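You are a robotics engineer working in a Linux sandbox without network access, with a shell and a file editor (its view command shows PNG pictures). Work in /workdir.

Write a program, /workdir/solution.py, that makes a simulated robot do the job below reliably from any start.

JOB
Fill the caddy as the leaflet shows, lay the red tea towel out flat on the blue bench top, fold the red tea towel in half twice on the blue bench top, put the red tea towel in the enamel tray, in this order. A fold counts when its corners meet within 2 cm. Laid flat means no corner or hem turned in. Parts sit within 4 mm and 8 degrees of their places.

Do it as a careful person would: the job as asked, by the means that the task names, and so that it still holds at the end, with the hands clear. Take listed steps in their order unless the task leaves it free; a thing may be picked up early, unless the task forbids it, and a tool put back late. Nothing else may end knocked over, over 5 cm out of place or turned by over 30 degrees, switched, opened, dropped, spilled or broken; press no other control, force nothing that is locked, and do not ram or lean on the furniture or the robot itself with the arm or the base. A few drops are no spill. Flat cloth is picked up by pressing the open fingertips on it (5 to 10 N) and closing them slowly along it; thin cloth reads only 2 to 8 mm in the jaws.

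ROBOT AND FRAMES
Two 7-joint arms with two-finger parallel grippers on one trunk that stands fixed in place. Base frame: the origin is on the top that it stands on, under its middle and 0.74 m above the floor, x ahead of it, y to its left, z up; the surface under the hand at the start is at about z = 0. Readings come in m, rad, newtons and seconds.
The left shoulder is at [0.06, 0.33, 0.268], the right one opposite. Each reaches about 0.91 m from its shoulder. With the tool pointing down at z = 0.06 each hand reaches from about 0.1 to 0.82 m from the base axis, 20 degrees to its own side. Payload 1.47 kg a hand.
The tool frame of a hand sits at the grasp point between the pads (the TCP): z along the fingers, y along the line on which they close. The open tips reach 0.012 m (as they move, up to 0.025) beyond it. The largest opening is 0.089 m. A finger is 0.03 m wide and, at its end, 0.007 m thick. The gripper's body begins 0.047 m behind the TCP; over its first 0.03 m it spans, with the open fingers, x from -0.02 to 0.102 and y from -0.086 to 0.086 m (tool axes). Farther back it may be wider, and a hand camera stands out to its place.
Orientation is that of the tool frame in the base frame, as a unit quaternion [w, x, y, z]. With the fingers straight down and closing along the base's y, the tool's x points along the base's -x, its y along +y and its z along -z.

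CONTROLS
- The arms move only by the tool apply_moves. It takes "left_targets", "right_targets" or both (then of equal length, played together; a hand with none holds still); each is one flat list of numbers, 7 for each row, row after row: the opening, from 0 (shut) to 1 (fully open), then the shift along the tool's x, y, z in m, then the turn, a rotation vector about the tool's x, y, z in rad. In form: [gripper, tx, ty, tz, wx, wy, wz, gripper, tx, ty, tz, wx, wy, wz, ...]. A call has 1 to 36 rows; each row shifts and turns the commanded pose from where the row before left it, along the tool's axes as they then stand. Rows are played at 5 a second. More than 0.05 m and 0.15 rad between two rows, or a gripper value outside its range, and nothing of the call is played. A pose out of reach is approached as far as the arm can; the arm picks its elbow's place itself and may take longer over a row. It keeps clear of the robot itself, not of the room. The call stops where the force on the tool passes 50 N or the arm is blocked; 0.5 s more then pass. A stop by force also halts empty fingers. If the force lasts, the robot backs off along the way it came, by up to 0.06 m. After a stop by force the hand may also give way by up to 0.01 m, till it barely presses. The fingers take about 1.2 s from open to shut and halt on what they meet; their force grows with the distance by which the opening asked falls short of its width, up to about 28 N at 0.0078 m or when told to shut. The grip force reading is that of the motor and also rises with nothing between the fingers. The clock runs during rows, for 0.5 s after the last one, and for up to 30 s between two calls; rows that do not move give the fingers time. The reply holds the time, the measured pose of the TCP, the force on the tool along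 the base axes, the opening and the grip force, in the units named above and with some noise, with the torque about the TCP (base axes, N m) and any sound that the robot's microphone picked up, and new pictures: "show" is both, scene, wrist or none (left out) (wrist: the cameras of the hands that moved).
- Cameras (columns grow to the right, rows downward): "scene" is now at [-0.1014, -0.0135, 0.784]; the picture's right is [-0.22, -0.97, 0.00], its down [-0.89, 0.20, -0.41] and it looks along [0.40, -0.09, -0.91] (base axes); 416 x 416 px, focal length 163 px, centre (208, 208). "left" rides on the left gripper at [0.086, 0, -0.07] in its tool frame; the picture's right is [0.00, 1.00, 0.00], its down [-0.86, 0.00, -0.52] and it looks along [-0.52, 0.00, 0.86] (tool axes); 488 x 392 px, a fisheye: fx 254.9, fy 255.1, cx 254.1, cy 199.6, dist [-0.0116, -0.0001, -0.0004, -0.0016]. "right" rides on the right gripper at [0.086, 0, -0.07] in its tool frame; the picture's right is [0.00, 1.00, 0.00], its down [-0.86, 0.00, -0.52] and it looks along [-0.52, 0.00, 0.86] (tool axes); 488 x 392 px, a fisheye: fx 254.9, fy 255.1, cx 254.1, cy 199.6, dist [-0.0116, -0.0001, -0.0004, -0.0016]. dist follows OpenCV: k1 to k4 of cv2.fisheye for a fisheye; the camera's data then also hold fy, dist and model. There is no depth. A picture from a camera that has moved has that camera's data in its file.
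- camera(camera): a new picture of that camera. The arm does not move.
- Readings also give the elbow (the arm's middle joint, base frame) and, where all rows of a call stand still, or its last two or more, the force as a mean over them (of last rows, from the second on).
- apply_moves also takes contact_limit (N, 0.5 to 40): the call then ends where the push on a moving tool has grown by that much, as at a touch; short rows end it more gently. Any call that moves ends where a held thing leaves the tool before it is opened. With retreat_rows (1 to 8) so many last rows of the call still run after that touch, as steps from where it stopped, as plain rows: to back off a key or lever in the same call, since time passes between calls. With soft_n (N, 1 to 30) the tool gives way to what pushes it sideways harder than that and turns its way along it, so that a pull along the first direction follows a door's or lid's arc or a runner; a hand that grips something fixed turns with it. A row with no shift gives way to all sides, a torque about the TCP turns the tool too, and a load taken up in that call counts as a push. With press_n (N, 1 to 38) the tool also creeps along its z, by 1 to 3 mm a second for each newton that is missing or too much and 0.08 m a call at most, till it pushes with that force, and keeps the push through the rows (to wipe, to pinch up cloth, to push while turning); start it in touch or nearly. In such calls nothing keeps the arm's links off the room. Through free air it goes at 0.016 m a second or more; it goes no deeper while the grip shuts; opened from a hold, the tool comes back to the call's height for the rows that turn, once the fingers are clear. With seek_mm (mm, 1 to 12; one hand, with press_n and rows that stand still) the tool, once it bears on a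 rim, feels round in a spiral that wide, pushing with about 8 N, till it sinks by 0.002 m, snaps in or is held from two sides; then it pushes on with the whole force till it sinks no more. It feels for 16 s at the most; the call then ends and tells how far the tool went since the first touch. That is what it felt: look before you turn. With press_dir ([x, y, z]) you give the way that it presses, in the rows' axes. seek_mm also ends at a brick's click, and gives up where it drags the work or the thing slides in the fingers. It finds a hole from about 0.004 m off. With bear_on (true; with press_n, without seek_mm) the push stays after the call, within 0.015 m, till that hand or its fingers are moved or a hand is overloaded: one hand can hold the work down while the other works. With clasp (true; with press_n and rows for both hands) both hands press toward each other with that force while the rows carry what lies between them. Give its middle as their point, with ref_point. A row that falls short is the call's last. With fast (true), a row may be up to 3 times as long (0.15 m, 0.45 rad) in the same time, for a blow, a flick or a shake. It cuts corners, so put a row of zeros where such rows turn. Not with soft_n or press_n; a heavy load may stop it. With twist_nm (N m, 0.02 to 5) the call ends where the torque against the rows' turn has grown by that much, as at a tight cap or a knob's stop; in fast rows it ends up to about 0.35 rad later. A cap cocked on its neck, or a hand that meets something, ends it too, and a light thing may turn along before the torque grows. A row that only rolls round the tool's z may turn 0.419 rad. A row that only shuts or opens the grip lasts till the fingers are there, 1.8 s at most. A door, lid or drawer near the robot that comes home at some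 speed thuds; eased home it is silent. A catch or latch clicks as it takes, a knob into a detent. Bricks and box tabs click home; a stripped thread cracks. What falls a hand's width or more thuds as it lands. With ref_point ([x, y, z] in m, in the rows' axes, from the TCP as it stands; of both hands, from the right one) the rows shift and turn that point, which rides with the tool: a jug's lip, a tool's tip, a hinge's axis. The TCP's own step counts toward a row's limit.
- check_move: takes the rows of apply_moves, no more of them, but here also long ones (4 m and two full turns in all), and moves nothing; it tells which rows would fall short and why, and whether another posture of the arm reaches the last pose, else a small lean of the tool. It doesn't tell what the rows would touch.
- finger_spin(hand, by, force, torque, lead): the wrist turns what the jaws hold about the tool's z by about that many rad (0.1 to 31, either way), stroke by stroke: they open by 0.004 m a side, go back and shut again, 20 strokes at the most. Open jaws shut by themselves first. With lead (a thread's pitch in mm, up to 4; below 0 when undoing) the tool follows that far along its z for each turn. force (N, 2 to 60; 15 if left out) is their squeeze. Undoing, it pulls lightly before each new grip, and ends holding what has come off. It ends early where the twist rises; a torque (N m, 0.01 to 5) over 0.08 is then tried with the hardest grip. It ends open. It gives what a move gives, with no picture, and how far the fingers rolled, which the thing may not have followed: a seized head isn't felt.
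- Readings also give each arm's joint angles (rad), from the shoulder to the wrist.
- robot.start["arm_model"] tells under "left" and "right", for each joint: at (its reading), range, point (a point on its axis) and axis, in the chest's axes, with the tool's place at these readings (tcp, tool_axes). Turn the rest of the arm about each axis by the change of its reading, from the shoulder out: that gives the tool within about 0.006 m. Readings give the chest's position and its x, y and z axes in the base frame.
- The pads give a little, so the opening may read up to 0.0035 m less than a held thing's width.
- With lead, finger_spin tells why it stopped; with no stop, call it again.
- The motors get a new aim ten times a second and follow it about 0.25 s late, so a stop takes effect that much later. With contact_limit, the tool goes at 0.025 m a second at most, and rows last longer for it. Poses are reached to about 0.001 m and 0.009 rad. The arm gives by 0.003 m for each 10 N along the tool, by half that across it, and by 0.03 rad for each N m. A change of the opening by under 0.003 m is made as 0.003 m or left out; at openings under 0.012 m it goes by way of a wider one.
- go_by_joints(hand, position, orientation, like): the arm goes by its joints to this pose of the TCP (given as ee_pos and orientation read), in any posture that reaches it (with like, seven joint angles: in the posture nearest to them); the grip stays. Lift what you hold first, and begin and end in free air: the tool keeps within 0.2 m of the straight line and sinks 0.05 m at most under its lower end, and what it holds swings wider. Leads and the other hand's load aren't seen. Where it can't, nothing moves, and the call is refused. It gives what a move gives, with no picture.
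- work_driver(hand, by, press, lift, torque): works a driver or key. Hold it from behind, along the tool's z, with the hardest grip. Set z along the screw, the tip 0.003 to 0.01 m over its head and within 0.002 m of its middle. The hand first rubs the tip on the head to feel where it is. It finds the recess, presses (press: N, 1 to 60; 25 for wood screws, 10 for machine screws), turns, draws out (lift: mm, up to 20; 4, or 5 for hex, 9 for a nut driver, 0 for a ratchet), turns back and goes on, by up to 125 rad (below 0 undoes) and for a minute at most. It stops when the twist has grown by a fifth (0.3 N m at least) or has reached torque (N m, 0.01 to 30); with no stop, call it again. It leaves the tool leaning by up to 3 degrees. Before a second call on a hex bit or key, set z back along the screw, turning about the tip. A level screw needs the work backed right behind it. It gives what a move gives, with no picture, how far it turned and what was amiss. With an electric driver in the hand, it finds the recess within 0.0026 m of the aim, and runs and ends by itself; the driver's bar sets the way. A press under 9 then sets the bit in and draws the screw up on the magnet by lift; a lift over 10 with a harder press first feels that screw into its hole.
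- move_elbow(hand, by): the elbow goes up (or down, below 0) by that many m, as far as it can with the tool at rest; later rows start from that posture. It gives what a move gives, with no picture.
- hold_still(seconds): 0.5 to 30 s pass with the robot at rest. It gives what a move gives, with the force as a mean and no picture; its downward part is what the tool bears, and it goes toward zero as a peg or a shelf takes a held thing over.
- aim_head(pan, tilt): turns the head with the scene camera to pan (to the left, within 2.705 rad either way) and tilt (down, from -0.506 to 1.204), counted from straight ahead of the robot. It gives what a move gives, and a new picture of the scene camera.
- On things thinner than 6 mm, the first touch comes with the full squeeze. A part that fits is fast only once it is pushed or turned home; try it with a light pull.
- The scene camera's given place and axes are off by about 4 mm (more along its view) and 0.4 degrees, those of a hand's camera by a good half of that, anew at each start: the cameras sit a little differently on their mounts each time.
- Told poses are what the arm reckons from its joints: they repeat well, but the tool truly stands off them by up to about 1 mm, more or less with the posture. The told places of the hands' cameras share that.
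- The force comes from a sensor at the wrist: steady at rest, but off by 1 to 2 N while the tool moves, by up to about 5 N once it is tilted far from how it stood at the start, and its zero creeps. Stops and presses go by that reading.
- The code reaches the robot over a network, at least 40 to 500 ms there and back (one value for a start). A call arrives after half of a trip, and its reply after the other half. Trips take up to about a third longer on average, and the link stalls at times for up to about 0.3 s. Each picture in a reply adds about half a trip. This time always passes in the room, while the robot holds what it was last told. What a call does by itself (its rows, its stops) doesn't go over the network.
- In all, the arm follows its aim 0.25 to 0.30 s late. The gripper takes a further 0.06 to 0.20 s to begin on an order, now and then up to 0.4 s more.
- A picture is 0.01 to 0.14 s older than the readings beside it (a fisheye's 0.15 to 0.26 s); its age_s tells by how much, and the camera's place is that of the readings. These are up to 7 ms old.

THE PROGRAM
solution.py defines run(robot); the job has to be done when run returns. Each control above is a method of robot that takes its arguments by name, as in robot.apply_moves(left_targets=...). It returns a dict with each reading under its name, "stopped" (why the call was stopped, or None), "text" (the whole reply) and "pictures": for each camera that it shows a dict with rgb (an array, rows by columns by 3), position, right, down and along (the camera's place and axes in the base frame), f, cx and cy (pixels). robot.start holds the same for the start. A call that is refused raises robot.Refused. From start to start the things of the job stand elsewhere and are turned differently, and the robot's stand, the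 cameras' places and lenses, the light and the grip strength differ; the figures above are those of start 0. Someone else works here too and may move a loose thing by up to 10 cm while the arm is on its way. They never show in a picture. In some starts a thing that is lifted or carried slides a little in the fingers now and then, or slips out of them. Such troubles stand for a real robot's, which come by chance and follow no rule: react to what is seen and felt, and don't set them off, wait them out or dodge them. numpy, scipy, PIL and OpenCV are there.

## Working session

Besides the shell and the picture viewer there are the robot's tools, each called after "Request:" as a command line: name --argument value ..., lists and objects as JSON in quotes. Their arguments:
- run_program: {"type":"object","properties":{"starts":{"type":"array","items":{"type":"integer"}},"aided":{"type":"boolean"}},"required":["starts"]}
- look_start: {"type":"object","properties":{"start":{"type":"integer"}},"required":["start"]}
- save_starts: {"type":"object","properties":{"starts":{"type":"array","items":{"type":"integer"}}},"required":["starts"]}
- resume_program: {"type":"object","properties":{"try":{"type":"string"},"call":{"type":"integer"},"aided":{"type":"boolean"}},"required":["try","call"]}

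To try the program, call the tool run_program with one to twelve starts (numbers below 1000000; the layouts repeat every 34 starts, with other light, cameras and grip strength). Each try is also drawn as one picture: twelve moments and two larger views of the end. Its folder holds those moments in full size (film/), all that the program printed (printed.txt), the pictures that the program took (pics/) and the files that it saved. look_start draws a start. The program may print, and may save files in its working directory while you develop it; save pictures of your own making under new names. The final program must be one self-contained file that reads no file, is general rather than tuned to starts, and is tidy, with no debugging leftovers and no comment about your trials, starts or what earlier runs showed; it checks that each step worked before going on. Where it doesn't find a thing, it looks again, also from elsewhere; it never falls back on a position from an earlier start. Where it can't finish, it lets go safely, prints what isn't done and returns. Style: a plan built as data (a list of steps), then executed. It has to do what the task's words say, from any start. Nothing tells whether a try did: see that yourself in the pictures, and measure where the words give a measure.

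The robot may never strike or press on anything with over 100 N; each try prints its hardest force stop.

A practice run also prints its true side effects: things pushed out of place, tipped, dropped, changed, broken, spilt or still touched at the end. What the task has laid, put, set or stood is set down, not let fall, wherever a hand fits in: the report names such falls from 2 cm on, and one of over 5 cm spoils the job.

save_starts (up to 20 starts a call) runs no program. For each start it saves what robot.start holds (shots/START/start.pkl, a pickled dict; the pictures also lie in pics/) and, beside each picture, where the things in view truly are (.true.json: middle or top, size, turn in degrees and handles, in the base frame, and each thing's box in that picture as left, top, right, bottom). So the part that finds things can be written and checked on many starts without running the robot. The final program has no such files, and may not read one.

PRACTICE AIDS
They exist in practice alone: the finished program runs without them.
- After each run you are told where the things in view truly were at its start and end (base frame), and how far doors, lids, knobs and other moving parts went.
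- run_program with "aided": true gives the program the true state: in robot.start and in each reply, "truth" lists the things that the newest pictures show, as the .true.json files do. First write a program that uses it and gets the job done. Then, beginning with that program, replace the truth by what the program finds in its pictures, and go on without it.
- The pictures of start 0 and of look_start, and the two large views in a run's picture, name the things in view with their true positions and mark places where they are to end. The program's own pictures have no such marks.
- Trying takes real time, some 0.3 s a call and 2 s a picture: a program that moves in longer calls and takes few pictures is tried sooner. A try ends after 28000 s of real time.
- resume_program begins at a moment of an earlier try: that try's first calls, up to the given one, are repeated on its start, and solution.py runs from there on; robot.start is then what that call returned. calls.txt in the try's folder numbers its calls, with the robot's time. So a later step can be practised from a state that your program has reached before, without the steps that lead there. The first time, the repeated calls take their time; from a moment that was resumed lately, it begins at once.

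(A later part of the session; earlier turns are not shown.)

```bash
cd /workdir; cat dev/src/10_core.py
```

```text
"""Fill the sauce caddy, lay the tea towel flat, fold it twice and put it in the enamel tray.

Lengths are in metres and angles in radians, in the robot's base frame.
"""
import re
from collections import namedtuple
from contextlib import suppress
from functools import partial

import cv2
import numpy as np
from scipy.optimize import least_squares
from scipy.spatial.distance import cdist
from scipy.spatial.transform import Rotation

rad = np.radians
LEFT, RIGHT = HANDS = ("left", "right")
OPEN = 0.089            # widest opening of the jaws
ELBOW_BACK = -0.075     # the elbows stay ahead of this x, clear of what stands behind the robot


class Failed(Exception):
    """A step cannot go on as planned."""


# ---------------------------------------------------------------- geometry

def vec(*values):
    return np.hstack(values).astype(float)


def length(v):
    return float(np.linalg.norm(v))


def unit(v):
    return np.asarray(v, float) / length(v)


def heading(v):
    return float(np.arctan2(v[1], v[0]))


def ray(angle):
    return vec(np.cos(angle), np.sin(angle))


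def turned(points, angle):
    c, s = np.cos(angle), np.sin(angle)
    return np.asarray(points, float) @ np.array([[c, s], [-s, c]])


def across(v):
    """The direction a quarter turn to the left of v."""
    return vec(-v[1], v[0])


def wrap(angle):
    return (angle + np.pi) % (2 * np.pi) - np.pi


def spin(rotvec):
    return Rotation.from_rotvec(rotvec).as_matrix()


def rotvec_of(matrix):
    return Rotation.from_matrix(matrix).as_rotvec()


def at_height(points, z):
    points = np.asarray(points, float)
    return np.concatenate([points, np.broadcast_to(z, points.shape[:-1])[..., None]], -1)


def down(yaw, lean=0.0, toward=None):
    """Tool axes with the fingers down and the camera toward yaw; the hand's top leans toward a direction."""
    c, s = np.cos(yaw), np.sin(yaw)
    toward = ray(yaw) if toward is None else toward
    return spin(lean * vec(across(toward), 0)) @ np.array([[c, s, 0], [s, -c, 0], [0, 0, -1.0]])


def yaw_of(axes):
    return heading(axes[:2, 0] + across(axes[:2, 1]))


def lean_of(axes):
    """How far the hand's top leans toward its camera."""
    return -np.arcsin(axes[2, 0])


def tip_reach(width):
    """How far the fingertips stand beyond the TCP at this opening."""
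    return 0.026 - 0.013 * (width / OPEN) ** 2.5


Pose = namedtuple("Pose", "point axes width", defaults=[None])


# ---------------------------------------------------------------- the robot

class Arm:
    """Kinematic model of one arm, to choose postures and to foresee where the links will go."""

    def __init__(self, start, hand):
        model, chest = start["arm_model"][hand], np.array(start["chest position"])
        self.zero, self.limits = np.array(model["at"]), np.array(model["range"])
        self.axes = np.array([unit(axis) for axis in model["axis"]])
        self.points = np.array(model["point"]) + chest
        self.tool = Pose(np.array(model["tcp"]) + chest, np.array(model["tool_axes"]).T)
        self.base = self.points[0, :2]
        self.sign = 1 if hand == RIGHT else -1

    def links(self, joints):
        """The tool's pose, and a point and the axis of each joint."""
        turns = spin(self.axes * (joints - self.zero)[:, None])
        frame, shift, points, axes = np.eye(3), np.zeros(3), [], []
        for point, axis, turn in zip(self.points, self.axes, turns):
            points.append(frame @ point + shift)
            axes.append(frame @ axis)
            shift, frame = shift + frame @ (point - turn @ point), frame @ turn
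        return Pose(frame @ self.tool.point + shift, frame @ self.tool.axes), np.array(points), np.array(axes)

    def solve(self, joints, pose, swing=None):
        """Joints for a pose, by least motion from the given ones; swing puts the elbow that far to the left."""
        side = vec(across(unit(pose.point[:2] - self.base)), 0)
        for _ in range(60):
            tool, points, axes = self.links(joints)
            error = vec(pose.point - tool.point, rotvec_of(pose.axes @ tool.axes.T))
            jacobian = np.vstack([np.cross(axes, tool.point - points).T, axes.T])
            if swing is not None:
                error = vec(error, np.clip(swing - (points[3] - points[1]) @ side, -0.02, 0.02))
                jacobian = np.vstack([jacobian, vec(np.cross(axes[:3], points[3] - points[:3]) @ side, 0, 0, 0, 0)])
            if np.abs(error).max() < 5e-4:
                return joints
            step = jacobian.T @ np.linalg.solve(jacobian @ jacobian.T + 1e-4 * np.eye(len(error)), error)
            joints = joints + step * min(1, 0.25 / np.abs(step).max())
        return None

    def posture(self, pose, swing=0.0):
        """Joints for a pose with the elbow up, swung outward where it would stand too far back."""
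        bearing = heading(pose.point[:2] - self.base)
        joints = vec(self.sign * bearing, 0.1, 0, 2.0, 0, 1.1, -self.sign * wrap(yaw_of(pose.axes) - bearing))
        for extra in np.arange(0, 0.13, 0.04):
            joints = self.solve(joints, pose, swing - np.sign(bearing) * extra)
            if joints is None or (np.abs(joints - self.limits.mean(1)) > np.ptp(self.limits, axis=1) / 2 - 0.05).any():
                return None
            if self.links(joints)[1][3, 0] > ELBOW_BACK + 0.02:
                return joints
        return None

    def best_swing(self, path):
        """The elbow's swing at a path's start that keeps it from going too far back on the way."""
        def least_x(swing):
            joints, least = self.posture(path[0], swing), ELBOW_BACK + 0.03
            for pose in path[1:]:
                joints = None if joints is None else self.solve(joints, pose)
                least = -1 if joints is None else min(least, self.links(joints)[1][3, 0])
            return least
        return max((0.0, 0.04, -0.04, 0.08, -0.08), key=least_x)

    def balls(self, joints):
        """Centres and radii of balls that fill the arm and its hand."""
        tool, points, _ = self.links(joints)
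        hand = tool.point + np.array([[0, 0, -0.27], [0, 0, -0.12], [0, -0.04, -0.07], [0, 0.04, -0.07],
                                      [0.03, 0, -0.12], [0.082, 0, -0.08]]) @ tool.axes.T
        rods = [(points[1], points[3], 0.055), (points[3], points[5], 0.05), (points[5], points[6], 0.05),
                (*hand[0:2], 0.05), (*hand[2:4], 0.035), (*hand[4:6], 0.028)]
        return (np.vstack([np.linspace(a, b, 9) for a, b, _ in rods]), np.repeat([r for _, _, r in rods], 9))


class Rig:
    """The robot's controls, in terms of poses in the base frame."""

    def __init__(self, robot):
        self.robot, self.reply = robot, robot.start
        self.arms = {hand: Arm(robot.start, hand) for hand in HANDS}
        self.width = {hand: 0.0 if self.read(hand, "finger_force") > 5 else min(OPEN, self.read(hand, "gripper_width"))
                      for hand in HANDS}
        self.mount = {hand: np.zeros(6) for hand in HANDS}

    def read(self, hand, what):
        return self.reply[f"{hand}_{what}"]

    def pose(self, hand):
        w, x, y, z = self.read(hand, "orientation")
        return Pose(np.array(self.read(hand, "ee_pos")), Rotation.from_quat([x, y, z, w]).as_matrix(), self.width[hand])

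    def look(self, hand):
        tool = self.pose(hand)._replace(width=self.read(hand, "gripper_width"))
        return View(self.robot.camera(camera=hand)["pictures"][hand], self.mount[hand], tool)

    def foresee(self, paths):
        """Refuse paths on which an elbow would go too far back or the arms would meet."""
        joints = {hand: np.array(self.read(hand, "joint angles")) for hand in HANDS}
        count = len(next(iter(paths.values())))
        room_now = None
        for index in [*range(0, count - 1, 2), count - 1]:
            for hand in paths:
                joints[hand] = self.arms[hand].solve(joints[hand], paths[hand][index])
                if joints[hand] is None:
                    raise Failed(f"a pose is out of the {hand} arm's reach")
            (a, ra), (b, rb) = (self.arms[hand].balls(joints[hand]) for hand in HANDS)
            room = (min(self.arms[hand].links(joints[hand])[1][3, 0] for hand in paths) - ELBOW_BACK,
                    (np.linalg.norm(a[:, None] - b, axis=2) - ra[:, None] - rb).min())
            room_now = room_now or room
            if any(later < min(0, now - 0.003) for later, now in zip(room, room_now)):
                raise Failed("the arms have no room for a move")

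    def play(self, paths, **options):
        """Play one row between each two poses of each hand's path. With contact_limit, tells if it touched."""
        self.foresee(paths)
        rows = {hand: [vec(b.width / OPEN, a.axes.T @ (b.point - a.point), rotvec_of(a.axes.T @ b.axes))
                       for a, b in zip(path, path[1:])] for hand, path in paths.items()}
        laden = any(map(self.holds, paths))
        for first in range(0, len(next(iter(rows.values()))), 36):
            targets = {f"{hand}_targets": vec(*rows[hand][first:first + 36]).tolist() for hand in rows}
            self.reply = self.robot.apply_moves(**targets, **options)
            self.width.update({hand: paths[hand][:first + 37][-1].width for hand in paths})
            stop = self.reply["stopped"]
            if stop and "left the tool" in stop and not laden:      # cloth that only clung to the fingers
                row = first + int(re.search(r"row (\d+)|$", stop)[1] or 1)
                return self.move({hand: path[row:] for hand, path in paths.items()}, **options)
            if stop and ("left the tool" in stop or not {"contact_limit", "seek_mm"} & set(options)):
                raise Failed(stop)
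            if stop:
                return True
            if "out of reach" in self.reply["text"] or "meet the other arm" in self.reply["text"]:
                raise Failed("a pose is out of reach")
        return False

    def move(self, goals, step=0.04, turn=0.14, rest=0, **options):
        """Take each hand through its poses in straight lines, after resting for some rows."""
        paths = {hand: [self.pose(hand)] * (1 + rest) for hand in goals}
        for poses in zip(*goals.values()):
            legs = [(paths[hand], paths[hand][-1], pose, rotvec_of(pose.axes @ paths[hand][-1].axes.T))
                    for hand, pose in zip(goals, poses)]
            count = max(1, *(int(np.ceil(max(length(b.point - a.point) / step, length(w) / turn)))
                             for _, a, b, w in legs))
            for path, a, b, w in legs:
                width = a.width if b.width is None else b.width
                path += [Pose(a.point + (b.point - a.point) * t, spin(w * t) @ a.axes, width)
                         for t in np.arange(1, count + 1) / count]
        return self.play(paths, **options)

    def shift(self, hands, offset, width=None, **options):
        poses = {hand: self.pose(hand) for hand in hands}
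        return self.move({hand: [Pose(p.point + offset, p.axes, width)] for hand, p in poses.items()}, **options)

    def rise(self, hands, z, **options):
        """Move hands straight up or down to a height."""
        poses = {hand: self.pose(hand) for hand in hands}
        return self.move({hand: [Pose(vec(p.point[:2], z), p.axes)] for hand, p in poses.items()}, **options)

    def swing(self, hand, goal, **options):
        """Go straight to a pose, turning the hand the way round that its wrist allows."""
        start, base = self.pose(hand), self.arms[hand].base
        bearings = [heading(p.point[:2] - base) for p in (start, goal)]
        yaws = [yaw_of(p.axes) for p in (start, goal)]
        turn = wrap(yaws[1] - bearings[1]) - wrap(yaws[0] - bearings[0]) + wrap(bearings[1] - bearings[0])
        half = Pose((start.point + goal.point) / 2, spin([0, 0, turn / 2]) @ start.axes, goal.width)
        return self.move({hand: [half, goal] if abs(turn) > 2 else [goal]}, **options)

    def travel(self, hand, goal, swing=0.0):
        """Take an empty hand through free air to a pose, with the arm in a known posture."""
        floor = max(0.12, min(goal.point[2], 0.2))
        if self.pose(hand).point[2] < floor - 0.01:
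            self.rise([hand], floor)
        joints = self.arms[hand].posture(goal, swing)
        if joints is None:
            raise Failed(f"a pose is out of the {hand} arm's reach")
        x, y, z, w = Rotation.from_matrix(goal.axes).as_quat()
        try:
            self.reply = self.robot.go_by_joints(hand=hand, position=goal.point.tolist(),
                                                 orientation=[w, x, y, z], like=joints.tolist())
        except self.robot.Refused:
            self.swing(hand, Pose(goal.point, goal.axes))
        if self.reply["stopped"]:
            raise Failed(self.reply["stopped"])

    def holds(self, hand):
        """Whether shut jaws have something between them; on thin cloth their force reads low."""
        width = self.read(hand, "gripper_width")
        return self.width[hand] == 0 and width > 0.001 and (width < 0.015 or self.read(hand, "finger_force") > 5)

    def withdraw(self, hand):
        """Lift an empty hand clear and set it upright; close to its base it stays lower, for its elbow's sake."""
        point, axes, _ = self.pose(hand)
        top = 0.2 if length(point[:2] - self.arms[hand].base) > 0.3 or point[1] < -0.5 else 0.09
        self.move({hand: [Pose(vec(point[:2], z), turn) for z, turn in (
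            (max(point[2], min(point[2] + 0.06, top)), axes), (max(point[2], top), down(yaw_of(axes), max(lean_of(axes), 0))))]})

    def let_go(self, hands):
        """Lower whatever the hands hold till it rests, open them and lift them clear."""
        holding = [hand for hand in hands if self.holds(hand)]
        if holding:
            self.rise(holding, 0.028, step=0.01, contact_limit=3)
        for hand in hands:
            self.shift([hand], 0, width=min(self.read(hand, "gripper_width") + 0.02, OPEN))
            self.withdraw(hand)
```

```bash
cd /workdir; cat dev/src/40_cloth.py dev/src/90_main.py dev/src/97_exp.py dev/src/98_known.py dev/src/99_debug.py; cat dev/x.sh dev/sum.py
```

```text
# ---------------------------------------------------------------- seeing the towel and the tray

TOWEL_SIZE = vec(0.31, 0.45)
TRAY_SIZE, TRAY_TOP, TRAY_LIP = vec(0.3, 0.225), 0.03, 0.004
ENAMEL = Colour((-0.05, -0.04, 0.3), (0.06, 0.06, 0.8))
FAR_LEFT, NEAR_LEFT, NEAR_RIGHT, FAR_RIGHT = range(4)
SIGNS = np.array([(1, 1), (-1, 1), (-1, -1), (1, -1)])
FOLD_HEIGHT = 0.01      # how high the bulge of a loose fold stands over the cloth
Flap = namedtuple("Flap", "depth corner outward")


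class Box(namedtuple("Box", "centre angle size")):
    """A rectangle on the bench."""

    def at(self, local):
        return self.centre + turned(local, self.angle)

    def corners(self, inset=0.0):
        return self.at(SIGNS * (self.size / 2 - inset))

    def sides(self, count=40):
        return np.linspace(self.corners(), np.roll(self.corners(), -1, 0), count, axis=1)

    def nearest(self, point, inset):
        return self.at(np.clip(turned(point - self.centre, -self.angle), inset - self.size / 2, self.size / 2 - inset))

    def outside(self, points):
        """How far points lie outside the rectangle; below 0 within."""
        return (np.abs(turned(points - self.centre, -self.angle)) - self.size / 2).max(-1)


def disc(radius, step):
    return cv2.getStructuringElement(cv2.MORPH_ELLIPSE, (2 * round(radius / step) + 1,) * 2)


class Cloth:
    """The towel's outline in some views, the box that its straight sides lie on, and its outermost corners."""

    def __init__(self, views, z=0.003):
        plan = Plan(views, lambda view: view.tone[..., 0].copy(), ((0.05, 0.68), (-0.75, 0.32)), z, step=0.001)
        red = cv2.morphologyEx(np.uint8(plan.value > 0.45), cv2.MORPH_CLOSE, disc(0.009, plan.step))
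        _, labels, sizes, _ = cv2.connectedComponentsWithStats(red)
        if sizes[1:, 4].max(initial=0) * plan.step ** 2 < 0.01:
            raise Failed("the towel is not in sight")
        red = np.uint8(labels == 1 + sizes[1:, 4].argmax())
        mask = red | cv2.dilate(red, np.ones((17, 17))) & (plan.value > 0.02) & (plan.seen > 0.5)
        columns, rows = max(cv2.findContours(mask, cv2.RETR_EXTERNAL, cv2.CHAIN_APPROX_NONE)[0], key=len)[:, 0].T
        self.outline = plan.places[rows, columns]
        eye = views[0].eye
        self.raised_outline = self.outline + (eye[:2] - self.outline) * FOLD_HEIGHT / eye[2]
        self.whole = cv2.erode(plan.seen, disc(0.002, plan.step))[rows, columns].min() > 0.5
        self.box = max(map(self.box_at, rad(np.arange(-45, 45, 0.5))), key=lambda box: np.exp(
            -np.abs(box.outside(self.outline)) / 0.004).sum())
        self.corners = self.outermost(turned(SIGNS, self.box.angle))

    def outermost(self, directions):
        return self.outline[(self.outline @ np.transpose(directions)).argmax(0)]

    def end(self, sign):
        """The middle of the towel's far (1) or near (-1) end."""
        x, y = turned(self.outline - self.box.centre, -self.box.angle).T
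        return self.box.at((np.median(x[(np.abs(y) < 0.04) & (x * sign > 0)]), 0))

    def box_at(self, angle):
        low, high = np.percentile(turned(self.outline, -angle), (1, 99), axis=0)
        return Box(turned((low + high) / 2, angle), angle, high - low)

    def opened(self):
        """The box that the towel would cover if it were opened where it lies; a diagonal of full length tells it best."""
        diagonals = self.corners[:2] - self.corners[2:]
        index = np.linalg.norm(diagonals, axis=1).argmax()
        if length(diagonals[index]) < length(TOWEL_SIZE) - 0.02:
            return self.box._replace(size=TOWEL_SIZE)
        return Box(self.corners[index] - diagonals[index] / 2,
                   wrap(heading(diagonals[index]) - heading(SIGNS[index] * TOWEL_SIZE)), TOWEL_SIZE)

    def flap(self, index):
        """A corner that is turned in, mirrored over the fold that cuts it off the outline."""
        corner, angle = self.opened().corners()[index], self.opened().angle
        for _ in range(3):
            gaps = np.linalg.norm(self.outline - corner, axis=1)
            if gaps.min() < 0.07:       # a small flap is measured against the hems beside it
                near = self.outline[gaps < 3.2 * gaps.min() + 0.02]
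                corner = turned((turned(near, -angle) * SIGNS[index]).max(0) * SIGNS[index], angle)
        normals = turned(SIGNS[index] * ray(rad(np.arange(10, 81))).reshape(2, -1).T, angle)
        depths = ((corner - self.raised_outline) @ normals.T).min(0)
        return Flap(depths.max(), corner, normals[depths.argmax()])


def find_tray(views):
    plan = Plan(views, lambda view: view.like(ENAMEL), ((0.1, 0.7), (-0.3, 0.4)), TRAY_TOP - 0.003)
    pose, score = plan.match(lambda local: (np.abs(local) < TRAY_SIZE / 2 + TRAY_LIP).all(-1), TRAY_SIZE,
                             rad(np.arange(-30, 31)))
    log("TRAY score %.2f" % score)
    if score < 0.3:
        raise Failed("the tray is not in sight")
    return Box(pose[:2], pose[2], TRAY_SIZE)


def find_bench_edge(views, y):
    """The x at which the bench top ends, ahead of the robot and about this y."""
    plan = Plan(views, lambda view: view.tone[..., 0] - view.tone[..., 1], ((0.45, 0.7), (y - 0.1, y + 0.1)), 0, step=0.001)
    blue = ((plan.value < -0.25) & (plan.seen > 0.5)).mean(1) > 0.15
    if not blue.any() or plan.seen[np.flatnonzero(blue)[-1] + 1:][:5].sum() == 0:
        raise Failed("the edge of the bench is not in sight")
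    return plan.places[blue, 0, 0].max()


# ---------------------------------------------------------------- the job

Step = namedtuple("Step", "goal action before_retry", defaults=[None])


def plan(rig):
    """The job's steps. Each one checks its own result; one that may be tried again tells what must come first."""
    filling = Filling(rig)
    folding = Folding(rig, filling)
    return [
        Step("take the left hand out of the way", folding.park),
        *(Step(f"put the {part.name} in the caddy", partial(filling.put, part)) for part in LEAFLET),
        Step("lay the towel out flat", folding.lay_flat, folding.park),
        Step("fold the towel in half", folding.fold_lengthwise, folding.lay_flat),
        Step("turn the folded towel to the bench's edge", folding.turn_strip),
        Step("fold the towel in half again", folding.fold_across, folding.hang_over_edge),
        Step("turn the towel's hems to the bench's edge", folding.turn_stack),
        Step("put the towel in the tray", folding.put_in_tray, folding.hang_over_edge),
    ]


def execute(rig, step):
    for retries in (2, 1, 0):
        try:
            TAG[0] = step.goal; log("STEP", step.goal, "call", rig.robot.n)
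            return step.action()
        except Failed as failure:
            if not (retries and step.before_retry):
                raise
            print(f"Trying again to {step.goal}: {failure}.")
            log("RETRY", failure)
            rig.let_go(HANDS)
            step.before_retry()


def run(robot):
    rig = Rig(robot)
    RIG[0] = rig
    steps = plan(rig)
    for index, step in enumerate(steps):
        try:
            execute(rig, step)
        except (Failed, robot.Refused) as failure:
            log("FAILED", traceback.format_exc())
            with suppress(Failed, robot.Refused):
                rig.let_go(HANDS)
            print(f"Stopped: {failure}. Not done: {'; '.join(rest.goal for rest in steps[index:])}.")
            return
    print("The caddy is filled, and the towel lies folded in the tray.")

def exp2(robot, land=((0.9, 0.052), (0.98, 0.028), (1, 0.012)), off=0.034, lean=-10, way=None, pat=((0.032, 0.05), (0.032, 0.016), (0.01, 0.005))):
    rig = Rig(robot); rig.width = {h: 0.0 for h in HANDS}; self = dev_resume(rig); TAG[0] = 'x'
    ahead = vec(1, 0); inward = {hand: ray(INWARD[hand]) for hand in HANDS}
    far = {h: rig.pose(h).point[:2] + (0.218, 0) - 0.015 * inward[h] for h in HANDS}
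    near = {hand: self.corner_below(hand, far[hand] - (0.312, 0), -ahead - 0.6 * inward[hand]) for hand in HANDS}
    def arc(hands, *stations):
        ends = {hand: np.array([far[hand] - 0.035 * ahead, near[hand] + off * ahead]) + 0.015 * inward[hand] for hand in hands}
        self.carry(ahead, {hand: [((1 - share, share) @ ends[hand], z, lean * share) for share, z in stations] for hand in hands})
    arc(HANDS, *land); peek('land'); rig.look(LEFT)
    poses = {hand: self.rig.pose(hand) for hand in HANDS}
    way = way or [(w, w / 4, 0) for w in (0, 0, *np.linspace(0.013, 0.06, 4), 0.06)]
    self.rig.play({hand: [Pose(pose.point + vec(-ahead * out, up), pose.axes, w) for w, out, up in way] for hand, pose in poses.items()})
    peek('opened'); rig.look(LEFT)
    self.rig.rise(HANDS, 0.08, step=0.014); peek('unhand')
    spots = {hand: near[hand] + 0.015 * inward[hand] for hand in HANDS}
    self.rig.move({hand: [self.station(hand, ahead, point + out * ahead, z) for out, z in pat] for hand, point in spots.items()}, step=0.012)
    self.rig.shift(spots, 0, rest=3, press_n=6)
    self.rig.rise(spots, 0.06); peek('pat')

KNOWN = [([0.395, 0.045, 0.511, -0.732], [0.00265, 0.00216, -0.00219, 0.00458, -0.00372, -0.00281], 0.599, 90.0), ([0.395, 0.045, 0.48, -0.634], [-0.00062, -0.00128, 0.00251, -0.00508, 0.00857, 0.00546], 0.599, 90.0), ([0.395, 0.045, 0.519, -0.647], [0.00139, 0.00155, -0.00287, -0.00444, 0.00177, -0.00196], 0.598, 90.0), ([0.395, 0.145, 0.514, -0.582], [-0.00091, 0.00015, 0.00594, -0.00534, 0.0022, 0.00144], 0.599, 90.0)]


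# ======== development only
import pickle, traceback, time
np.set_printoptions(precision=4, suppress=True, linewidth=200)
LOG = open('log.txt', 'w', buffering=1)
def log(*a): print(*a, file=LOG)
TRUTH = {}
SHOTS = []
class Spy:
    def __init__(s, robot):
        s.r = robot; s.start = robot.start; s.Refused = robot.Refused; s.n = 0; s.last = robot.start
        TRUTH.update({t['name']: t for t in robot.start.get('truth', [])})
    def __getattr__(s, name):
        def call(**kw):
            try: r = getattr(s.r, name)(**kw)
            except s.Refused as e:
                log('  >> REFUSED', name, e); raise
            s.n += 1
            TRUTH.update({t['name']: t for t in r.get('truth', [])})
            if name == 'camera':
                SHOTS.append(dict(mount=RIG[0].mount.get(kw['camera']) if RIG[0] else None, n=s.n, cam=kw['camera'], truth=dict(TRUTH), seen=[t['name'] for t in r.get('truth', [])], tag=TAG[0],
                                  state={k: v for k, v in s.last.items() if k.startswith(('left_', 'right_'))}))
                log('  #%d pic %d %s' % (s.n, len(SHOTS) - 1, kw['camera']))
                pickle.dump(SHOTS, open('shots.pkl', 'wb'))
            else:
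                s.last = r
                for l in r['text'].split('\n'):
                    if not l.startswith(('left_', 'right_', 'clock', 'chest', 'head', 'left joints', 'right joints', 'hardest', 'stops so')): log('  >>', l)
                for h in HANDS:
                    if kw.get('hand') == h or h + '_targets' in kw:
                        log('  #%d' % s.n, name[:5], h[0], r[h + '_ee_pos'], 'F', r[h + '_ft_force'], 'w', r[h + '_gripper_width'], r[h + '_finger_force'], 't', r['clock'], 'elb', np.round(r[h + '_elbow'], 2))
            return r
        return call
TAG = ['']
def error(part, found):
    t = TRUTH.get(part.name)
    if not t or found is None: return ''
    return 'err %s tilt %s' % (np.round(1000 * (found.foot + found.axis * part.kind.height / 2 - t['centre']), 1), t.get('tilt'))
def dev_fill(rig):
    rig.travel(LEFT, Pose(vec(0.35, 0.25, 0.3), down(0)))
    f = Filling(rig)
    for part in LEAFLET: f.put(part)
    return f

def dev_topple(rig, which):
    rig.travel(LEFT, Pose(vec(0.35, 0.25, 0.3), down(0)))
    f = Filling(rig)
    for i, part in enumerate(LEAFLET):
        if i in which:
            f.survey()
            point = f.loose[part].foot + part.kind.grip_z * UP
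            g = f.roomiest(part, [(Pose(point, down(yaw, rad(22)), 0.06), 0.001 * abs(yaw - 2 * np.sin(100 * point[0]))) for yaw in rad(np.arange(-150, 121, 15))])
            f.take(part, g)
            d = vec(ray(yaw_of(g.axes)), 0); R = spin(np.cross(d, UP) * rad(42))
            foot = f.loose[part].foot + 0.014 * UP + 0.03 * d
            rig.shift([RIGHT], 0.014 * UP)
            rig.move({RIGHT: [Pose(foot + R @ (part.kind.grip_z * UP), R @ g.axes)]})
            rig.shift([RIGHT], 0, width=0.07); rig.rise([RIGHT], 0.2); rig.robot.hold_still(seconds=2)
            f.loose = {}; log("TOPPLED", part.name, -d)
        f.put(part)

RIG = [None]
def tcorn(): return np.array(TRUTH['red tea towel']['own_corners'])
def note(cloth=None, tag=''):
    if 'red tea towel' not in TRUTH: return
    t = TRUTH['red tea towel']; c = tcorn(); d = lambda i, j: int(1000 * length(c[i] - c[j]))
    log("TOWEL", TAG[0], tag, (1000 * c).round().astype(int).tolist(), 'open', t.get('lies_open'), 'top', t['top_z'], 'gaps 01 %d 32 %d | 03 %d 12 %d 02 %d 13 %d' % (d(0, 1), d(3, 2), d(0, 3), d(1, 2), d(0, 2), d(1, 3)))
    if cloth is not None:
        log("  SEEN", cloth.whole, cloth.box.centre, '%.1f' % np.degrees(cloth.box.angle), cloth.box.size, (1000 * cloth.corners).round().astype(int).tolist())
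def error_tray(box):
    t = TRUTH.get('enamel tray')
    return (box.centre, box.angle) if not t else ((1000 * (box.centre - t['centre'][:2])).round(1), np.degrees(box.angle))
def peek(tag, default=None):
    RIG[0].look(RIGHT); note(None, tag)
    if default is not None:
        c = tcorn(); log("  GUESS", default); return (c[0, :2] + c[1, :2]) / 2
def dev_known(rig):
    """a Filling as it is after its job, from pictures"""
    RIG[0] = rig; f = Filling(rig)
    f.views = f.look_round(LOOKOUTS[0]); f.sheet = find_sheet(f.views)
    k = TRUTH['sauce caddy']; f.caddy = vec(k['centre'][:2], rad((k['yaw'] % 180) - 90)); f.placed = list(LEAFLET)
    return f
def dev_towel(rig, f, steps=('lay_flat', 'fold_lengthwise', 'turn_strip', 'fold_across', 'turn_stack', 'put_in_tray'), w=None):
    RIG[0] = rig; w = w or Folding(rig, f)
    for step in steps:
        TAG[0] = step; log("STEP", step, 'call', rig.robot.n); getattr(w, step)()
    return w
def dev_resume(rig, see=None):
    """a Folding as it was in the resumed run"""
    RIG[0] = rig; f = Filling.__new__(Filling); f.rig = rig; w = Folding(rig, f)
    if 'enamel tray' not in TRUTH or 'sauce caddy' not in TRUTH: rig.robot.camera(camera='scene'); SHOTS.clear()
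    here = vec(TRUTH['enamel tray']['centre'][:2], TRUTH['sauce caddy']['centre'][:2])
    key, mount, w.edge, yaw = min(KNOWN, key=lambda k: length(here - k[0]))
    rig.mount[RIGHT] = np.array(mount); w.tray = Box(here[:2], rad((yaw + 45) % 90 - 45), TRAY_SIZE)
    k = TRUTH['sauce caddy']; ring = Box(here[2:], rad(k['yaw']), np.array(k['size'][:2])).sides().reshape(-1, 2)
    f.obstacles = lambda *a, **k: at_height(at_height(ring, 0), 0.004)
    log("RESUME", here, w.edge, w.tray.angle); note()
    return w
#!/bin/bash
# the TOWEL lines of the newest run
for d in $(ls -d /workdir/runs/${1:-$(ls /workdir/runs | tail -1 | cut -c1-3)}_*); do grep "^TOWEL\|^GRIP\|CRASH\|Failed\|^OUT\|^RIM" $d/log.txt | sed 's/^TOWEL x* *//; s/, /,/g; s/ open / o/; s/ top / t/' | cut -c1-${2:-125} | uniq; done
# one line per start of a batch
import sys,re,glob,ast,numpy as np
for d in sorted(glob.glob('/workdir/runs/%s_start*'%sys.argv[1]),key=lambda s:int(s.split('start')[1])):
    L=open(d+'/log.txt').read()
    def last(tag):
        m=re.findall(r'TOWEL %s  (\[\[.*?\]\]) open ([\d.]+) top ([\d.]+)'%tag,L)
        return (np.array(ast.literal_eval(m[-1][0])),m[-1][1],m[-1][2]) if m else None
    gap=lambda c:max(np.linalg.norm(a-b) for a in c for b in c)
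    o=[d.split('start')[1]]
    f=last('lay the towel out flat')
    if f: o.append('flat %s/%s n%d'%(f[1],f[2],L.count('SQUARE')))
    f=last('fold the towel in half')
    if f: o.append('f1 %s %s'%(f[0][0]-f[0][1],f[0][3]-f[0][2]))
    o.append('out '+','.join(re.findall(r'OUT (\S+)',L)).replace('0.0',''))
    f=last('fold the towel in half again')
    if f: o.append('f2 %d'%gap(f[0]))
    f=last('put the towel in the tray')
    if f: o.append('end %d top %s rim %s g %s'%(gap(f[0]),f[2],re.findall(r'RIM (\S+)',L)[-1:],re.findall(r'GRIP \[(\S+)\]',L)[-1]))
    o+=[x[:70] for x in re.findall(r'^(?:TROUBLE|RETRY|CRASH|FAILED).*',L,re.M)]
    print(re.sub(r'\[ +','[',re.sub(' +',' ',' | '.join(o))))
```

```bash
cd /workdir; for s in 4 27; do echo == $s; grep -n "EDGE\|^OUT\|RETRY\|FAILED" runs/074_start$s/log.txt | head -12; n=$(grep -n "RETRY" runs/074_start$s/log.txt | head -1 | cut -d: -f1); sed -n "$((n-8)),$((n))p" runs/074_start$s/log.txt | cut -c1-220; done
```

```text
== 4
158:EDGE 0.5970
299:OUT -0.002 far 0.012 0.0
305:RETRY stopped in row 12 (right hand): the force on the tool passed its limit at 50 N (the readings are from after the stop); the commanded pose is now the measured one
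314:OUT -0.003 far 0.011 0.0
320:RETRY stopped in row 12 (right hand): the force on the tool passed its limit at 52 N (the readings are from after the stop); the commanded pose is now the measured one
329:OUT -0.003 far 0.010 0.0
363:OUT -0.002 far 0.019 1.0
376:RETRY stopped in row 13 (right hand): the force on the tool passed its limit at 66 N (the readings are from after the stop); the commanded pose is now the measured one
385:OUT -0.002 far 0.019 1.0
398:RETRY stopped in row 13 (right hand): the force on the tool passed its limit at 64 N (the readings are from after the stop); the commanded pose is now the measured one
407:OUT -0.003 far 0.018 1.5
420:FAILED Traceback (most recent call last):
TOWEL turn the folded towel to the bench's edge  [[149, -243, 17], [148, -242, 1], [600, -257, 1], [605, -250, 15]] open 0.52 top 0.017 gaps 01 16 32 16 | 03 456 12 452 02 451 13 457
  SEEN True [ 0.3822 -0.1765] 0.0 [0.4764 0.161 ] [[618, -106], [148, -102], [142, -252], [609, -253]]
OUT -0.002 far 0.012 0.0
STEP fold the towel in half again call 181
  #182 go_by r [0.6108, -0.2013, 0.1501] F [-0.2, 0.7, 0.1] w 0.0842 0.1 t 339.5 elb [ 0.22 -0.29  0.52]
  #183 apply r [0.5754, -0.2009, 0.0011] F [0.0, 0.1, -0.7] w 0.0842 0.1 t 342.4 elb [ 0.33 -0.28  0.38]
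  >> stopped in row 12 (right hand): the force on the tool passed its limit at 50 N (the readings are from after the stop); the commanded pose is now the measured one
  #184 apply r [0.5693, -0.2023, 0.0336] F [3.7, 0.0, -1.2] w 0.0866 2.5 t 345.8 elb [ 0.32 -0.29  0.42]
RETRY stopped in row 12 (right hand): the force on the tool passed its limit at 50 N (the readings are from after the stop); the commanded pose is now the measured one
== 27
158:EDGE 0.5970
326:OUT 0.003 far 0.015 -1.0
332:RETRY stopped in row 12 (right hand): the force on the tool passed its limit at 54 N (the readings are from after the stop); the commanded pose is now the measured one
341:OUT 0.002 far 0.014 -1.0
348:RETRY stopped in row 6 (right hand): the force on the tool passed its limit at 50 N (the readings are from after the stop); the commanded pose is now the measured one
357:OUT 0.003 far 0.015 -1.0
392:OUT -0.001 far 0.020 0.0
405:RETRY stopped in row 11 (right hand): the force on the tool passed its limit at 58 N (the readings are from after the stop); the commanded pose is now the measured one
414:OUT -0.001 far 0.021 -0.5
427:RETRY stopped in row 12 (right hand): the force on the tool passed its limit at 58 N (the readings are from after the stop); the commanded pose is now the measured one
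436:OUT -0.001 far 0.021 -0.5
449:FAILED Traceback (most recent call last):
TOWEL turn the folded towel to the bench's edge  [[151, -248, 11], [153, -247, 1], [607, -257, 1], [605, -258, 6]] open 0.52 top 0.017 gaps 01 10 32 5 | 03 454 12 454 02 456 13 452
  SEEN True [ 0.3841 -0.178 ] -1.0 [0.468  0.1607] [[617, -108], [155, -100], [149, -251], [606, -257]]
OUT 0.003 far 0.015 -1.0
STEP fold the towel in half again call 196
  #197 go_by r [0.6095, -0.2049, 0.1496] F [-0.3, 0.0, 0.2] w 0.0845 0.1 t 413.1 elb [ 0.21 -0.3   0.52]
  #198 apply r [0.5744, -0.204, 0.0011] F [0.2, -1.3, -0.8] w 0.0845 0.0 t 416.2 elb [ 0.33 -0.28  0.39]
  >> stopped in row 12 (right hand): the force on the tool passed its limit at 54 N (the readings are from after the stop); the commanded pose is now the measured one
  #199 apply r [0.5693, -0.2065, 0.0318] F [5.1, -0.6, -3.3] w 0.086 3.4 t 419.7 elb [ 0.32 -0.29  0.41]
RETRY stopped in row 12 (right hand): the force on the tool passed its limit at 54 N (the readings are from after the stop); the commanded pose is now the measured one
```

```bash
cd /workdir; cat dev/src/20_view.py; cat dev/crop.py | head -30
```

```text
# ---------------------------------------------------------------- pictures

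BENCH_COLOUR = vec(95, 135, 170)
Colour = namedtuple("Colour", "middle spread")      # as tones: log red/green, log blue/green, log brightness
BENCH = Colour((-0.31, 0.2, -0.05), (0.06, 0.06, 0.35))


def grid(xs, ys):
    return np.stack(np.meshgrid(xs, ys, indexing="ij"), -1)


def circle(centre, radius, count=24):
    angles = np.arange(count) * 2 * np.pi / count
    return np.asarray(centre) + radius * np.stack([np.cos(angles), np.sin(angles)], -1)


def pick(image, pixels):
    """The values of an image at any array of places."""
    flat = pixels.reshape(-1, 2).astype(np.float32)
    rows = np.resize(flat, (-(-len(flat) // 1024), 1024, 2))
    values = cv2.remap(image, rows, None, cv2.INTER_LINEAR, borderMode=cv2.BORDER_CONSTANT)
    return values.reshape(-1, *image.shape[2:])[:len(flat)].reshape(*pixels.shape[:-1], *image.shape[2:])


class View:
    """One picture of a hand's camera, with its colours balanced on the bench top.

    mount corrects the camera's told place: a shift and a turn in the camera's own axes.
    """

    def __init__(self, picture, mount, tool):
        self.picture, self.layers = picture, {}
        self.remount(mount)
        rgb = picture["rgb"].astype(np.float32)
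        self.free = self._free_pixels(rgb, tool)
        pixels = self.project(at_height(grid(np.arange(0.1, 0.55, 0.01), np.arange(-0.9, 0.3, 0.01)), 0))
        colours = pick(rgb, pixels)[pick(self.free, pixels) > 0.5]
        bench = colours[(colours[:, 2] > 1.15 * colours[:, 0]) & (colours.max(1) < 250)]
        self.rgb = rgb * (BENCH_COLOUR / np.median(bench, 0) if len(bench) > 20 else 1).astype(np.float32)
        red, green, blue = np.log(cv2.GaussianBlur(self.rgb, (0, 0), 0.7) + 12).transpose(2, 0, 1)
        self.tone = np.dstack([red - green, blue - green, (red + green + blue) / 3 - np.log(BENCH_COLOUR + 12).mean()])

    def _free_pixels(self, rgb, tool):
        """1 where the picture shows the room, 0 on the hand and outside the lens's circle."""
        free = (cv2.erode(cv2.dilate(rgb.max(2), np.ones((5, 5))), np.ones((13, 13))) > 6).astype(np.float32)
        half, tip = tool.width / 2, tip_reach(tool.width)
        for side in (-1, 1):
            finger = [(x, side * (half + y), z) for x in (-0.018, 0.018)
                      for y, z in ((-0.002, tip + 0.002), (0.01, tip + 0.002), (-0.002, -0.045), (0.05, -0.04))]
            pixels = self.project(tool.point + np.array(finger) @ tool.axes.T)
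            cv2.fillConvexPoly(free, cv2.convexHull(pixels.astype(np.int32)), 0)
        free[int(self.project(tool.point - 0.038 * tool.axes[:, 2])[1]):] = 0
        return free

    def remount(self, mount):
        told = np.array([self.picture[key] for key in ("right", "down", "along")]).T
        self.eye, self.axes = np.array(self.picture["position"]) + told @ mount[:3], told @ spin(mount[3:])

    def project(self, points):
        x, y, z = np.moveaxis((points - self.eye) @ self.axes, -1, 0)
        radius = np.hypot(x, y) + 1e-9
        angle = np.arctan2(radius, z)
        scale = angle * np.polyval([*self.picture["dist"][::-1], 1], np.minimum(angle, 1.6) ** 2) / radius
        return np.stack([self.picture["cx"] + self.picture["f"] * x * scale,
                         self.picture["cy"] + self.picture["fy"] * y * scale], -1)

    def like(self, colour):
        """For each pixel, 0 to 1, how well it has a colour."""
        if colour not in self.layers:
            misfit = (((self.tone - colour.middle) / colour.spread) ** 2).sum(2)
            self.layers[colour] = (1 / (1 + (misfit / 7) ** 3)).astype(np.float32)
        return self.layers[colour]

    def at(self, layer, points):
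        """A layer's values where points appear, and 1 or 0 for whether each is in sight."""
        pixels = self.project(points)
        return pick(layer, pixels), pick(self.free, pixels)


class Plan:
    """A layer of the views (a function of a view) as it lies on a level plane, seen from above."""

    def __init__(self, views, layer, area, z, step=0.002):
        self.step, self.places = step, grid(np.arange(*area[0], step), np.arange(*area[1], step))
        values, seen = np.swapaxes([view.at(layer(view), at_height(self.places, z)) for view in views], 0, 1)
        self.seen = seen.max(0)
        self.value = (values * seen).sum(0) / (seen.sum(0) + 1e-3)

    def match(self, inside, size, angles):
        """The (x, y, angle) at which a flat shape fits best, and how well, up to 1."""
        offsets = np.arange(-int(length(size) / 2 / self.step) - 8, 0) * self.step
        offsets = grid(*[vec(offsets, 0, -offsets[::-1])] * 2)
        best = (-1, None)
        for angle in angles:
            local = turned(offsets, -angle)
            shape = inside(local)
            rest = ~shape & (np.abs(local) < np.array(size) / 2 + 0.012).all(-1)
            stencil = (shape / shape.sum() - rest / rest.sum()).astype(np.float32)
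            fit = cv2.filter2D((self.value - 0.5) * self.seen, -1, stencil, borderType=cv2.BORDER_CONSTANT)
            if fit.max() > best[0]:
                best = (fit.max(), vec(self.places.reshape(-1, 2)[fit.argmax()], angle))
        return best[1], best[0]


def fit_edges(views, curves, guess, slack, reaches=(5, 3, 2)):
    """Adjust a model's values, each within about its slack, till its curves lie on edges in the views.

    Gives the values and, for each curve, the share of its points that found an edge.
    """
    values = guess
    for reach in reaches:
        steps, marks = np.arange(-reach - 1, reach + 1.1, 0.25), []
        for view in views:
            pixels = view.project(curves(values, view))
            normals = np.gradient(pixels, axis=-2)[..., ::-1] * [1, -1]
            normals /= np.linalg.norm(normals, axis=-1, keepdims=True)
            tones = pick(view.tone, pixels[..., None, :] + normals[..., None, :] * steps[:, None])
            tones = np.exp(tones[..., 2:] / 2) * np.concatenate([tones[..., :2], 2 + 0 * tones[..., 2:]], -1)
            contrast = np.linalg.norm(tones[..., 8:, :] - tones[..., :-8, :], axis=-1)
            weight = pick(view.free, pixels) * np.clip(contrast.max(-1) / 0.1 - 0.5, 0, 1)
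            marks.append((pixels + normals * steps[4:-4][contrast.argmax(-1), None], normals, weight))

        def misses(trial):
            return np.array([((view.project(curves(trial, view)) - edges) * normals).sum(-1)
                             for view, (edges, normals, _) in zip(views, marks)])

        weights = np.array([weight for *_, weight in marks])
        values = least_squares(lambda trial: vec(weights.ravel() * np.arctan(misses(trial).ravel() / reach * 2) * reach,
                                                 (trial - guess) / slack * 2), values, x_scale=slack).x
    return values, (weights * (np.abs(misses(values)) < 1.2)).mean(-1).max(0)
# crop.py run:i,j+... cols x0,y0,x1,y1 scale : raw pictures by shot number
exec(open('/workdir/dev/lib.py').read())
x0,y0,x1,y1=eval(sys.argv[3]); k=float(sys.argv[4]); ims=[]
for spec in sys.argv[1].split('+'):
    run,idx=spec.split(':'); S=shots('runs/'+run)
    for i in eval(idx+','): ims.append(cv2.resize(cv2.imread(S[i]['file'])[y0:y1,x0:x1,::-1],None,fx=k,fy=k,interpolation=cv2.INTER_CUBIC))
sheet(ims,int(sys.argv[2]))
```

```bash
cd /workdir; dev/x.sh 075 200; grep "apply" runs/075*/log.txt | cut -c1-100; cat dev/f2.py; ls runs | tail -3
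```

```text
[[354,-86,83],[258,-92,1],[268,-546,1],[353,-528,84]] o0.52 t0.1 gaps 01 126 32 120 | 03 442 12 454 02 475 13 453
[[353,-86,83],[258,-92,1],[268,-546,1],[353,-528,84]] o0.52 t0.1 gaps 01 125 32 120 | 03 442 12 454 02 474 13 453
[[354,-86,83],[258,-92,1],[268,-546,1],[354,-528,84]] o0.52 t0.1 gaps 01 126 32 120 | 03 442 12 454 02 475 13 454
GRIP [0.0024,0.0035]
land [[292,-94,12],[256,-93,1],[269,-546,1],[305,-543,14]] o0.5 t0.029 gaps 01 37 32 38 | 03 449 12 453 02 452 13 452
opened [[253,-102,31],[256,-94,1],[269,-546,1],[268,-546,13]] o0.51 t0.031 gaps 01 31 32 12 | 03 444 12 452 02 445 13 452
unhand [[241,-98,11],[256,-94,1],[269,-546,1],[268,-546,13]] o0.52 t0.018 gaps 01 18 32 12 | 03 448 12 452 02 448 13 452
pat [[237,-99,10],[256,-94,1],[268,-546,1],[263,-547,5]] o0.52 t0.018 gaps 01 21 32 6 | 03 448 12 452 02 448 13 453
  #3 apply l [0.2863, -0.1093, 0.0379] F [0.3, -2.0, 1.7] w 0.0024 28.1 t 351.9 elb [0.13 0.2  0.52]
  #3 apply r [0.2989, -0.5321, 0.0388] F [-0.3, 1.5, 0.7] w 0.0035 4.2 t 351.9 elb [ 0.06 -0.35  0.5
  #6 apply l [0.2715, -0.1095, 0.0373] F [0.2, 0.2, 0.2] w 0.0598 0.0 t 354.2 elb [0.12 0.2  0.53]
  #6 apply r [0.2842, -0.5323, 0.0385] F [-0.2, 0.1, 0.5] w 0.0598 0.0 t 354.2 elb [ 0.05 -0.34  0.5
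  #9 apply l [0.2705, -0.1087, 0.0809] F [0.0, -0.2, -0.2] w 0.0598 0.1 t 356.2 elb [0.11 0.22 0.54]
  #9 apply r [0.284, -0.5331, 0.0796] F [-0.1, 0.2, 0.5] w 0.0598 0.0 t 356.2 elb [ 0.   -0.31  0.56
  #11 apply l [0.2677, -0.1085, 0.03] F [0.1, 0.1, 0.2] w 0.0 22.8 t 358.7 elb [0.14 0.19 0.52]
  #11 apply r [0.2789, -0.5317, 0.0313] F [0.2, 0.3, -0.1] w 0.0 22.4 t 358.7 elb [ 0.07 -0.35  0.56
  #12 apply l [0.2682, -0.1106, 0.0267] F [0.2, 1.1, 6.9] w 0.0 23.0 t 360.2 elb [0.14 0.19 0.52]
  #12 apply r [0.2797, -0.5321, 0.027] F [-1.5, 1.3, 7.3] w 0.0 22.6 t 360.2 elb [ 0.08 -0.35  0.56]
  #13 apply l [0.2672, -0.1085, 0.0557] F [0.2, 0.3, 0.2] w 0.0 23.0 t 361.1 elb [0.13 0.21 0.53]
  #13 apply r [0.278, -0.5315, 0.0571] F [-0.2, -0.1, 0.1] w 0.0 22.5 t 361.1 elb [ 0.04 -0.33  0.56
import sys,re,glob,ast,numpy as np
for d in sorted(glob.glob('/workdir/runs/%s_start*'%sys.argv[1])):
    L=open(d+'/log.txt').read()
    i=L.rfind('STEP fold the towel in half call')
    if i<0: continue
    pre=L[:i]; L=L[i:]
    T=lambda s:[np.array(ast.literal_eval(m)) for m in re.findall(r'TOWEL .*? (\[\[.*?\]\])',s)]
    c0=T(pre)[-1]; seen=np.array(ast.literal_eval(re.findall(r'SEEN .* (\[\[.*\]\])',pre)[-1])); ts=T(L)
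    for h,(top,low) in (('l',(0,1)),('r',(3,2))):
        P=[1000*np.array(ast.literal_eval(m[0])) for m in re.findall(r'apply %s (\[.*?\]) F (\[.*?\]) w ([\d.]+)'%h,L)]
        W=[float(m) for m in re.findall(r'apply %s .* w ([\d.]+)'%h,L)]
        B=re.search(r'BELOW %s\w+ \[.*?\] \[(.*?)\]'%h,L); B=1000*np.array(B[1].split(),float)
        f=lambda v:' '.join('%3d'%round(x) for x in v)
        print(d[-2:],h,'seenerr',f(seen[top]-c0[top,:2]),'| edge-tip',f(c0[top,:2]-P[1][:2]),'w%.1f'%(1000*W[2]),'| held',f(ts[0][top]-P[2]-(3,0,-26)),'| belowerr',f(B-ts[0][low,:2]),'| lowmove',f((ts[2][low]-ts[0][low])[:2]),'| unhand',f(ts[2][top]-P[3]*(1,1,0)-(4.5,0,0)),'| pat',f(ts[3][top]-P[3]*(1,1,0)-(4.5,0,0)))
074_start6
074_start7
075_start26
```

```bash
cd /workdir; for s in 2 4 6 7 12 16 24 26 27 28 30 31; do echo -n "$s: "; awk '/^STEP fold the towel in half call/{f=1} /^STEP turn the folded/{f=0} f' runs/074_start$s/log.txt | grep "^GRIP\|^TOWEL" | sed 's/TOWEL fold the towel in half//; s/ open.*//; s/, /,/g; s/GRIP//' | uniq | tr '\n' ' ' | cut -c1-260; echo; done
```

```text
2:  [0.0028,0.0096]  [0.0028,0.002]   [[352,-78,83],[262,-79,1],[266,-535,1],[346,-518,112]]   [[352,-77,83],[262,-79,1],[266,-535,1],[346,-518,112]]  [0.0028,0.0024]  unhand [[246,-85,16],[263,-82,1],[263,-535,1],[263,-533,3]]   [[239,-87,9],[263,-82,1],[263,-53

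4:  [0.0043,0.0035]  [0.0027,0.0027]   [[349,-84,87],[262,-84,1],[250,-538,4],[344,-541,85]]  [0.0027,0.0027]  unhand [[262,-90,17],[263,-89,1],[247,-540,1],[262,-545,19]]   [[262,-90,17],[263,-89,1],[246,-539,1],[253,-545,15]] 

6:  [0.0103,0.0037]  [0.0103,0.0032]   [[354,15,106],[260,11,1],[267,-444,1],[359,-425,81]]   [[354,15,107],[260,11,1],[267,-444,1],[360,-424,81]]  [0.0103,0.0032]  unhand [[261,13,3],[259,10,1],[264,-444,1],[269,-437,20]]   [[261,13,3],[260,10,1],[264,-444,1],[2

7:  [0.0052,0.0024]  [0.0024,0.0024]   [[303,-74,89],[211,-82,1],[211,-536,5],[299,-534,86]]  [0.0024,0.0024]  unhand [[206,-84,15],[211,-86,1],[210,-538,1],[216,-540,20]]   [[205,-84,15],[211,-86,1],[209,-537,1],[207,-540,15]] 

12:  [0.0049,0.0056]  [0.0032,0.0029]   [[351,-88,87],[264,-84,1],[259,-534,16],[343,-523,103]]  [0.0032,0.0029]  unhand [[254,-93,15],[264,-86,1],[253,-536,11],[259,-537,10]]   [[254,-93,15],[265,-87,1],[251,-537,3],[256,-542,4]] 

16:  [0.0041,0.0044]  [0.0024,0.0024]   [[356,17,98],[264,22,1],[256,-435,1],[348,-435,86]]  [0.0024,0.0024]  unhand [[259,21,8],[264,20,1],[257,-434,1],[263,-433,18]]   [[253,21,5],[263,19,1],[257,-434,1],[255,-433,14]] 

24:  [0.0029,0.0035]  [0.0029,0.0029]   [[349,-81,86],[257,-84,1],[263,-536,12],[346,-536,87]]   [[350,-81,86],[257,-84,1],[263,-536,12],[346,-536,87]]  [0.0029,0.0029]  unhand [[267,-86,16],[261,-87,1],[257,-540,1],[263,-542,18]]   [[261,-86,11],[261,-87,1],[257,

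26:  [0.0056,0.0046]  [0.0024,0.0035]   [[353,-86,83],[258,-92,1],[268,-546,1],[353,-528,84]]   [[354,-86,83],[258,-92,1],[268,-546,1],[354,-528,84]]  [0.0024,0.0035]  unhand [[240,-99,11],[256,-94,1],[269,-546,1],[270,-546,15]]   [[236,-99,10],[256,-94,1],[269,-5

27:  [0.0024,0.0055]  [0.0024,0.0029]   [[350,-77,87],[259,-82,1],[265,-537,1],[350,-525,89]]   [[351,-77,87],[259,-82,1],[265,-537,1],[350,-525,89]]  [0.0024,0.0029]  unhand [[263,-82,16],[259,-84,1],[263,-538,1],[266,-536,13]]   [[258,-82,11],[259,-84,1],[263,-5

28:  [0.0073,0.0043]  [0.0073,0.0033]   [[355,-79,97],[260,-83,1],[259,-539,1],[351,-534,85]]  [0.0073,0.0033]  unhand [[258,-84,12],[263,-85,1],[256,-540,1],[269,-540,19]]   [[255,-85,8],[263,-85,1],[256,-541,1],[261,-540,14]] 

30:  [0.0024,0.0051]  [0.0024,0.0027]   [[354,-76,84],[261,-80,1],[265,-529,22],[345,-520,92]]  [0.0024,0.0027]  unhand [[265,-84,18],[263,-85,1],[255,-534,12],[267,-525,18]]   [[262,-82,10],[263,-85,1],[253,-535,3],[254,-532,12]] 

31:  [0.0024,0.0057]  [0.0024,0.0024]   [[353,18,86],[258,15,1],[258,-441,1],[349,-438,86]]   [[353,19,85],[258,15,1],[258,-441,1],[349,-438,86]]  [0.0024,0.0024]  unhand [[265,17,16],[259,15,1],[258,-441,1],[270,-440,18]]   [[257,17,10],[259,15,1],[258,-442,1],[2
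```

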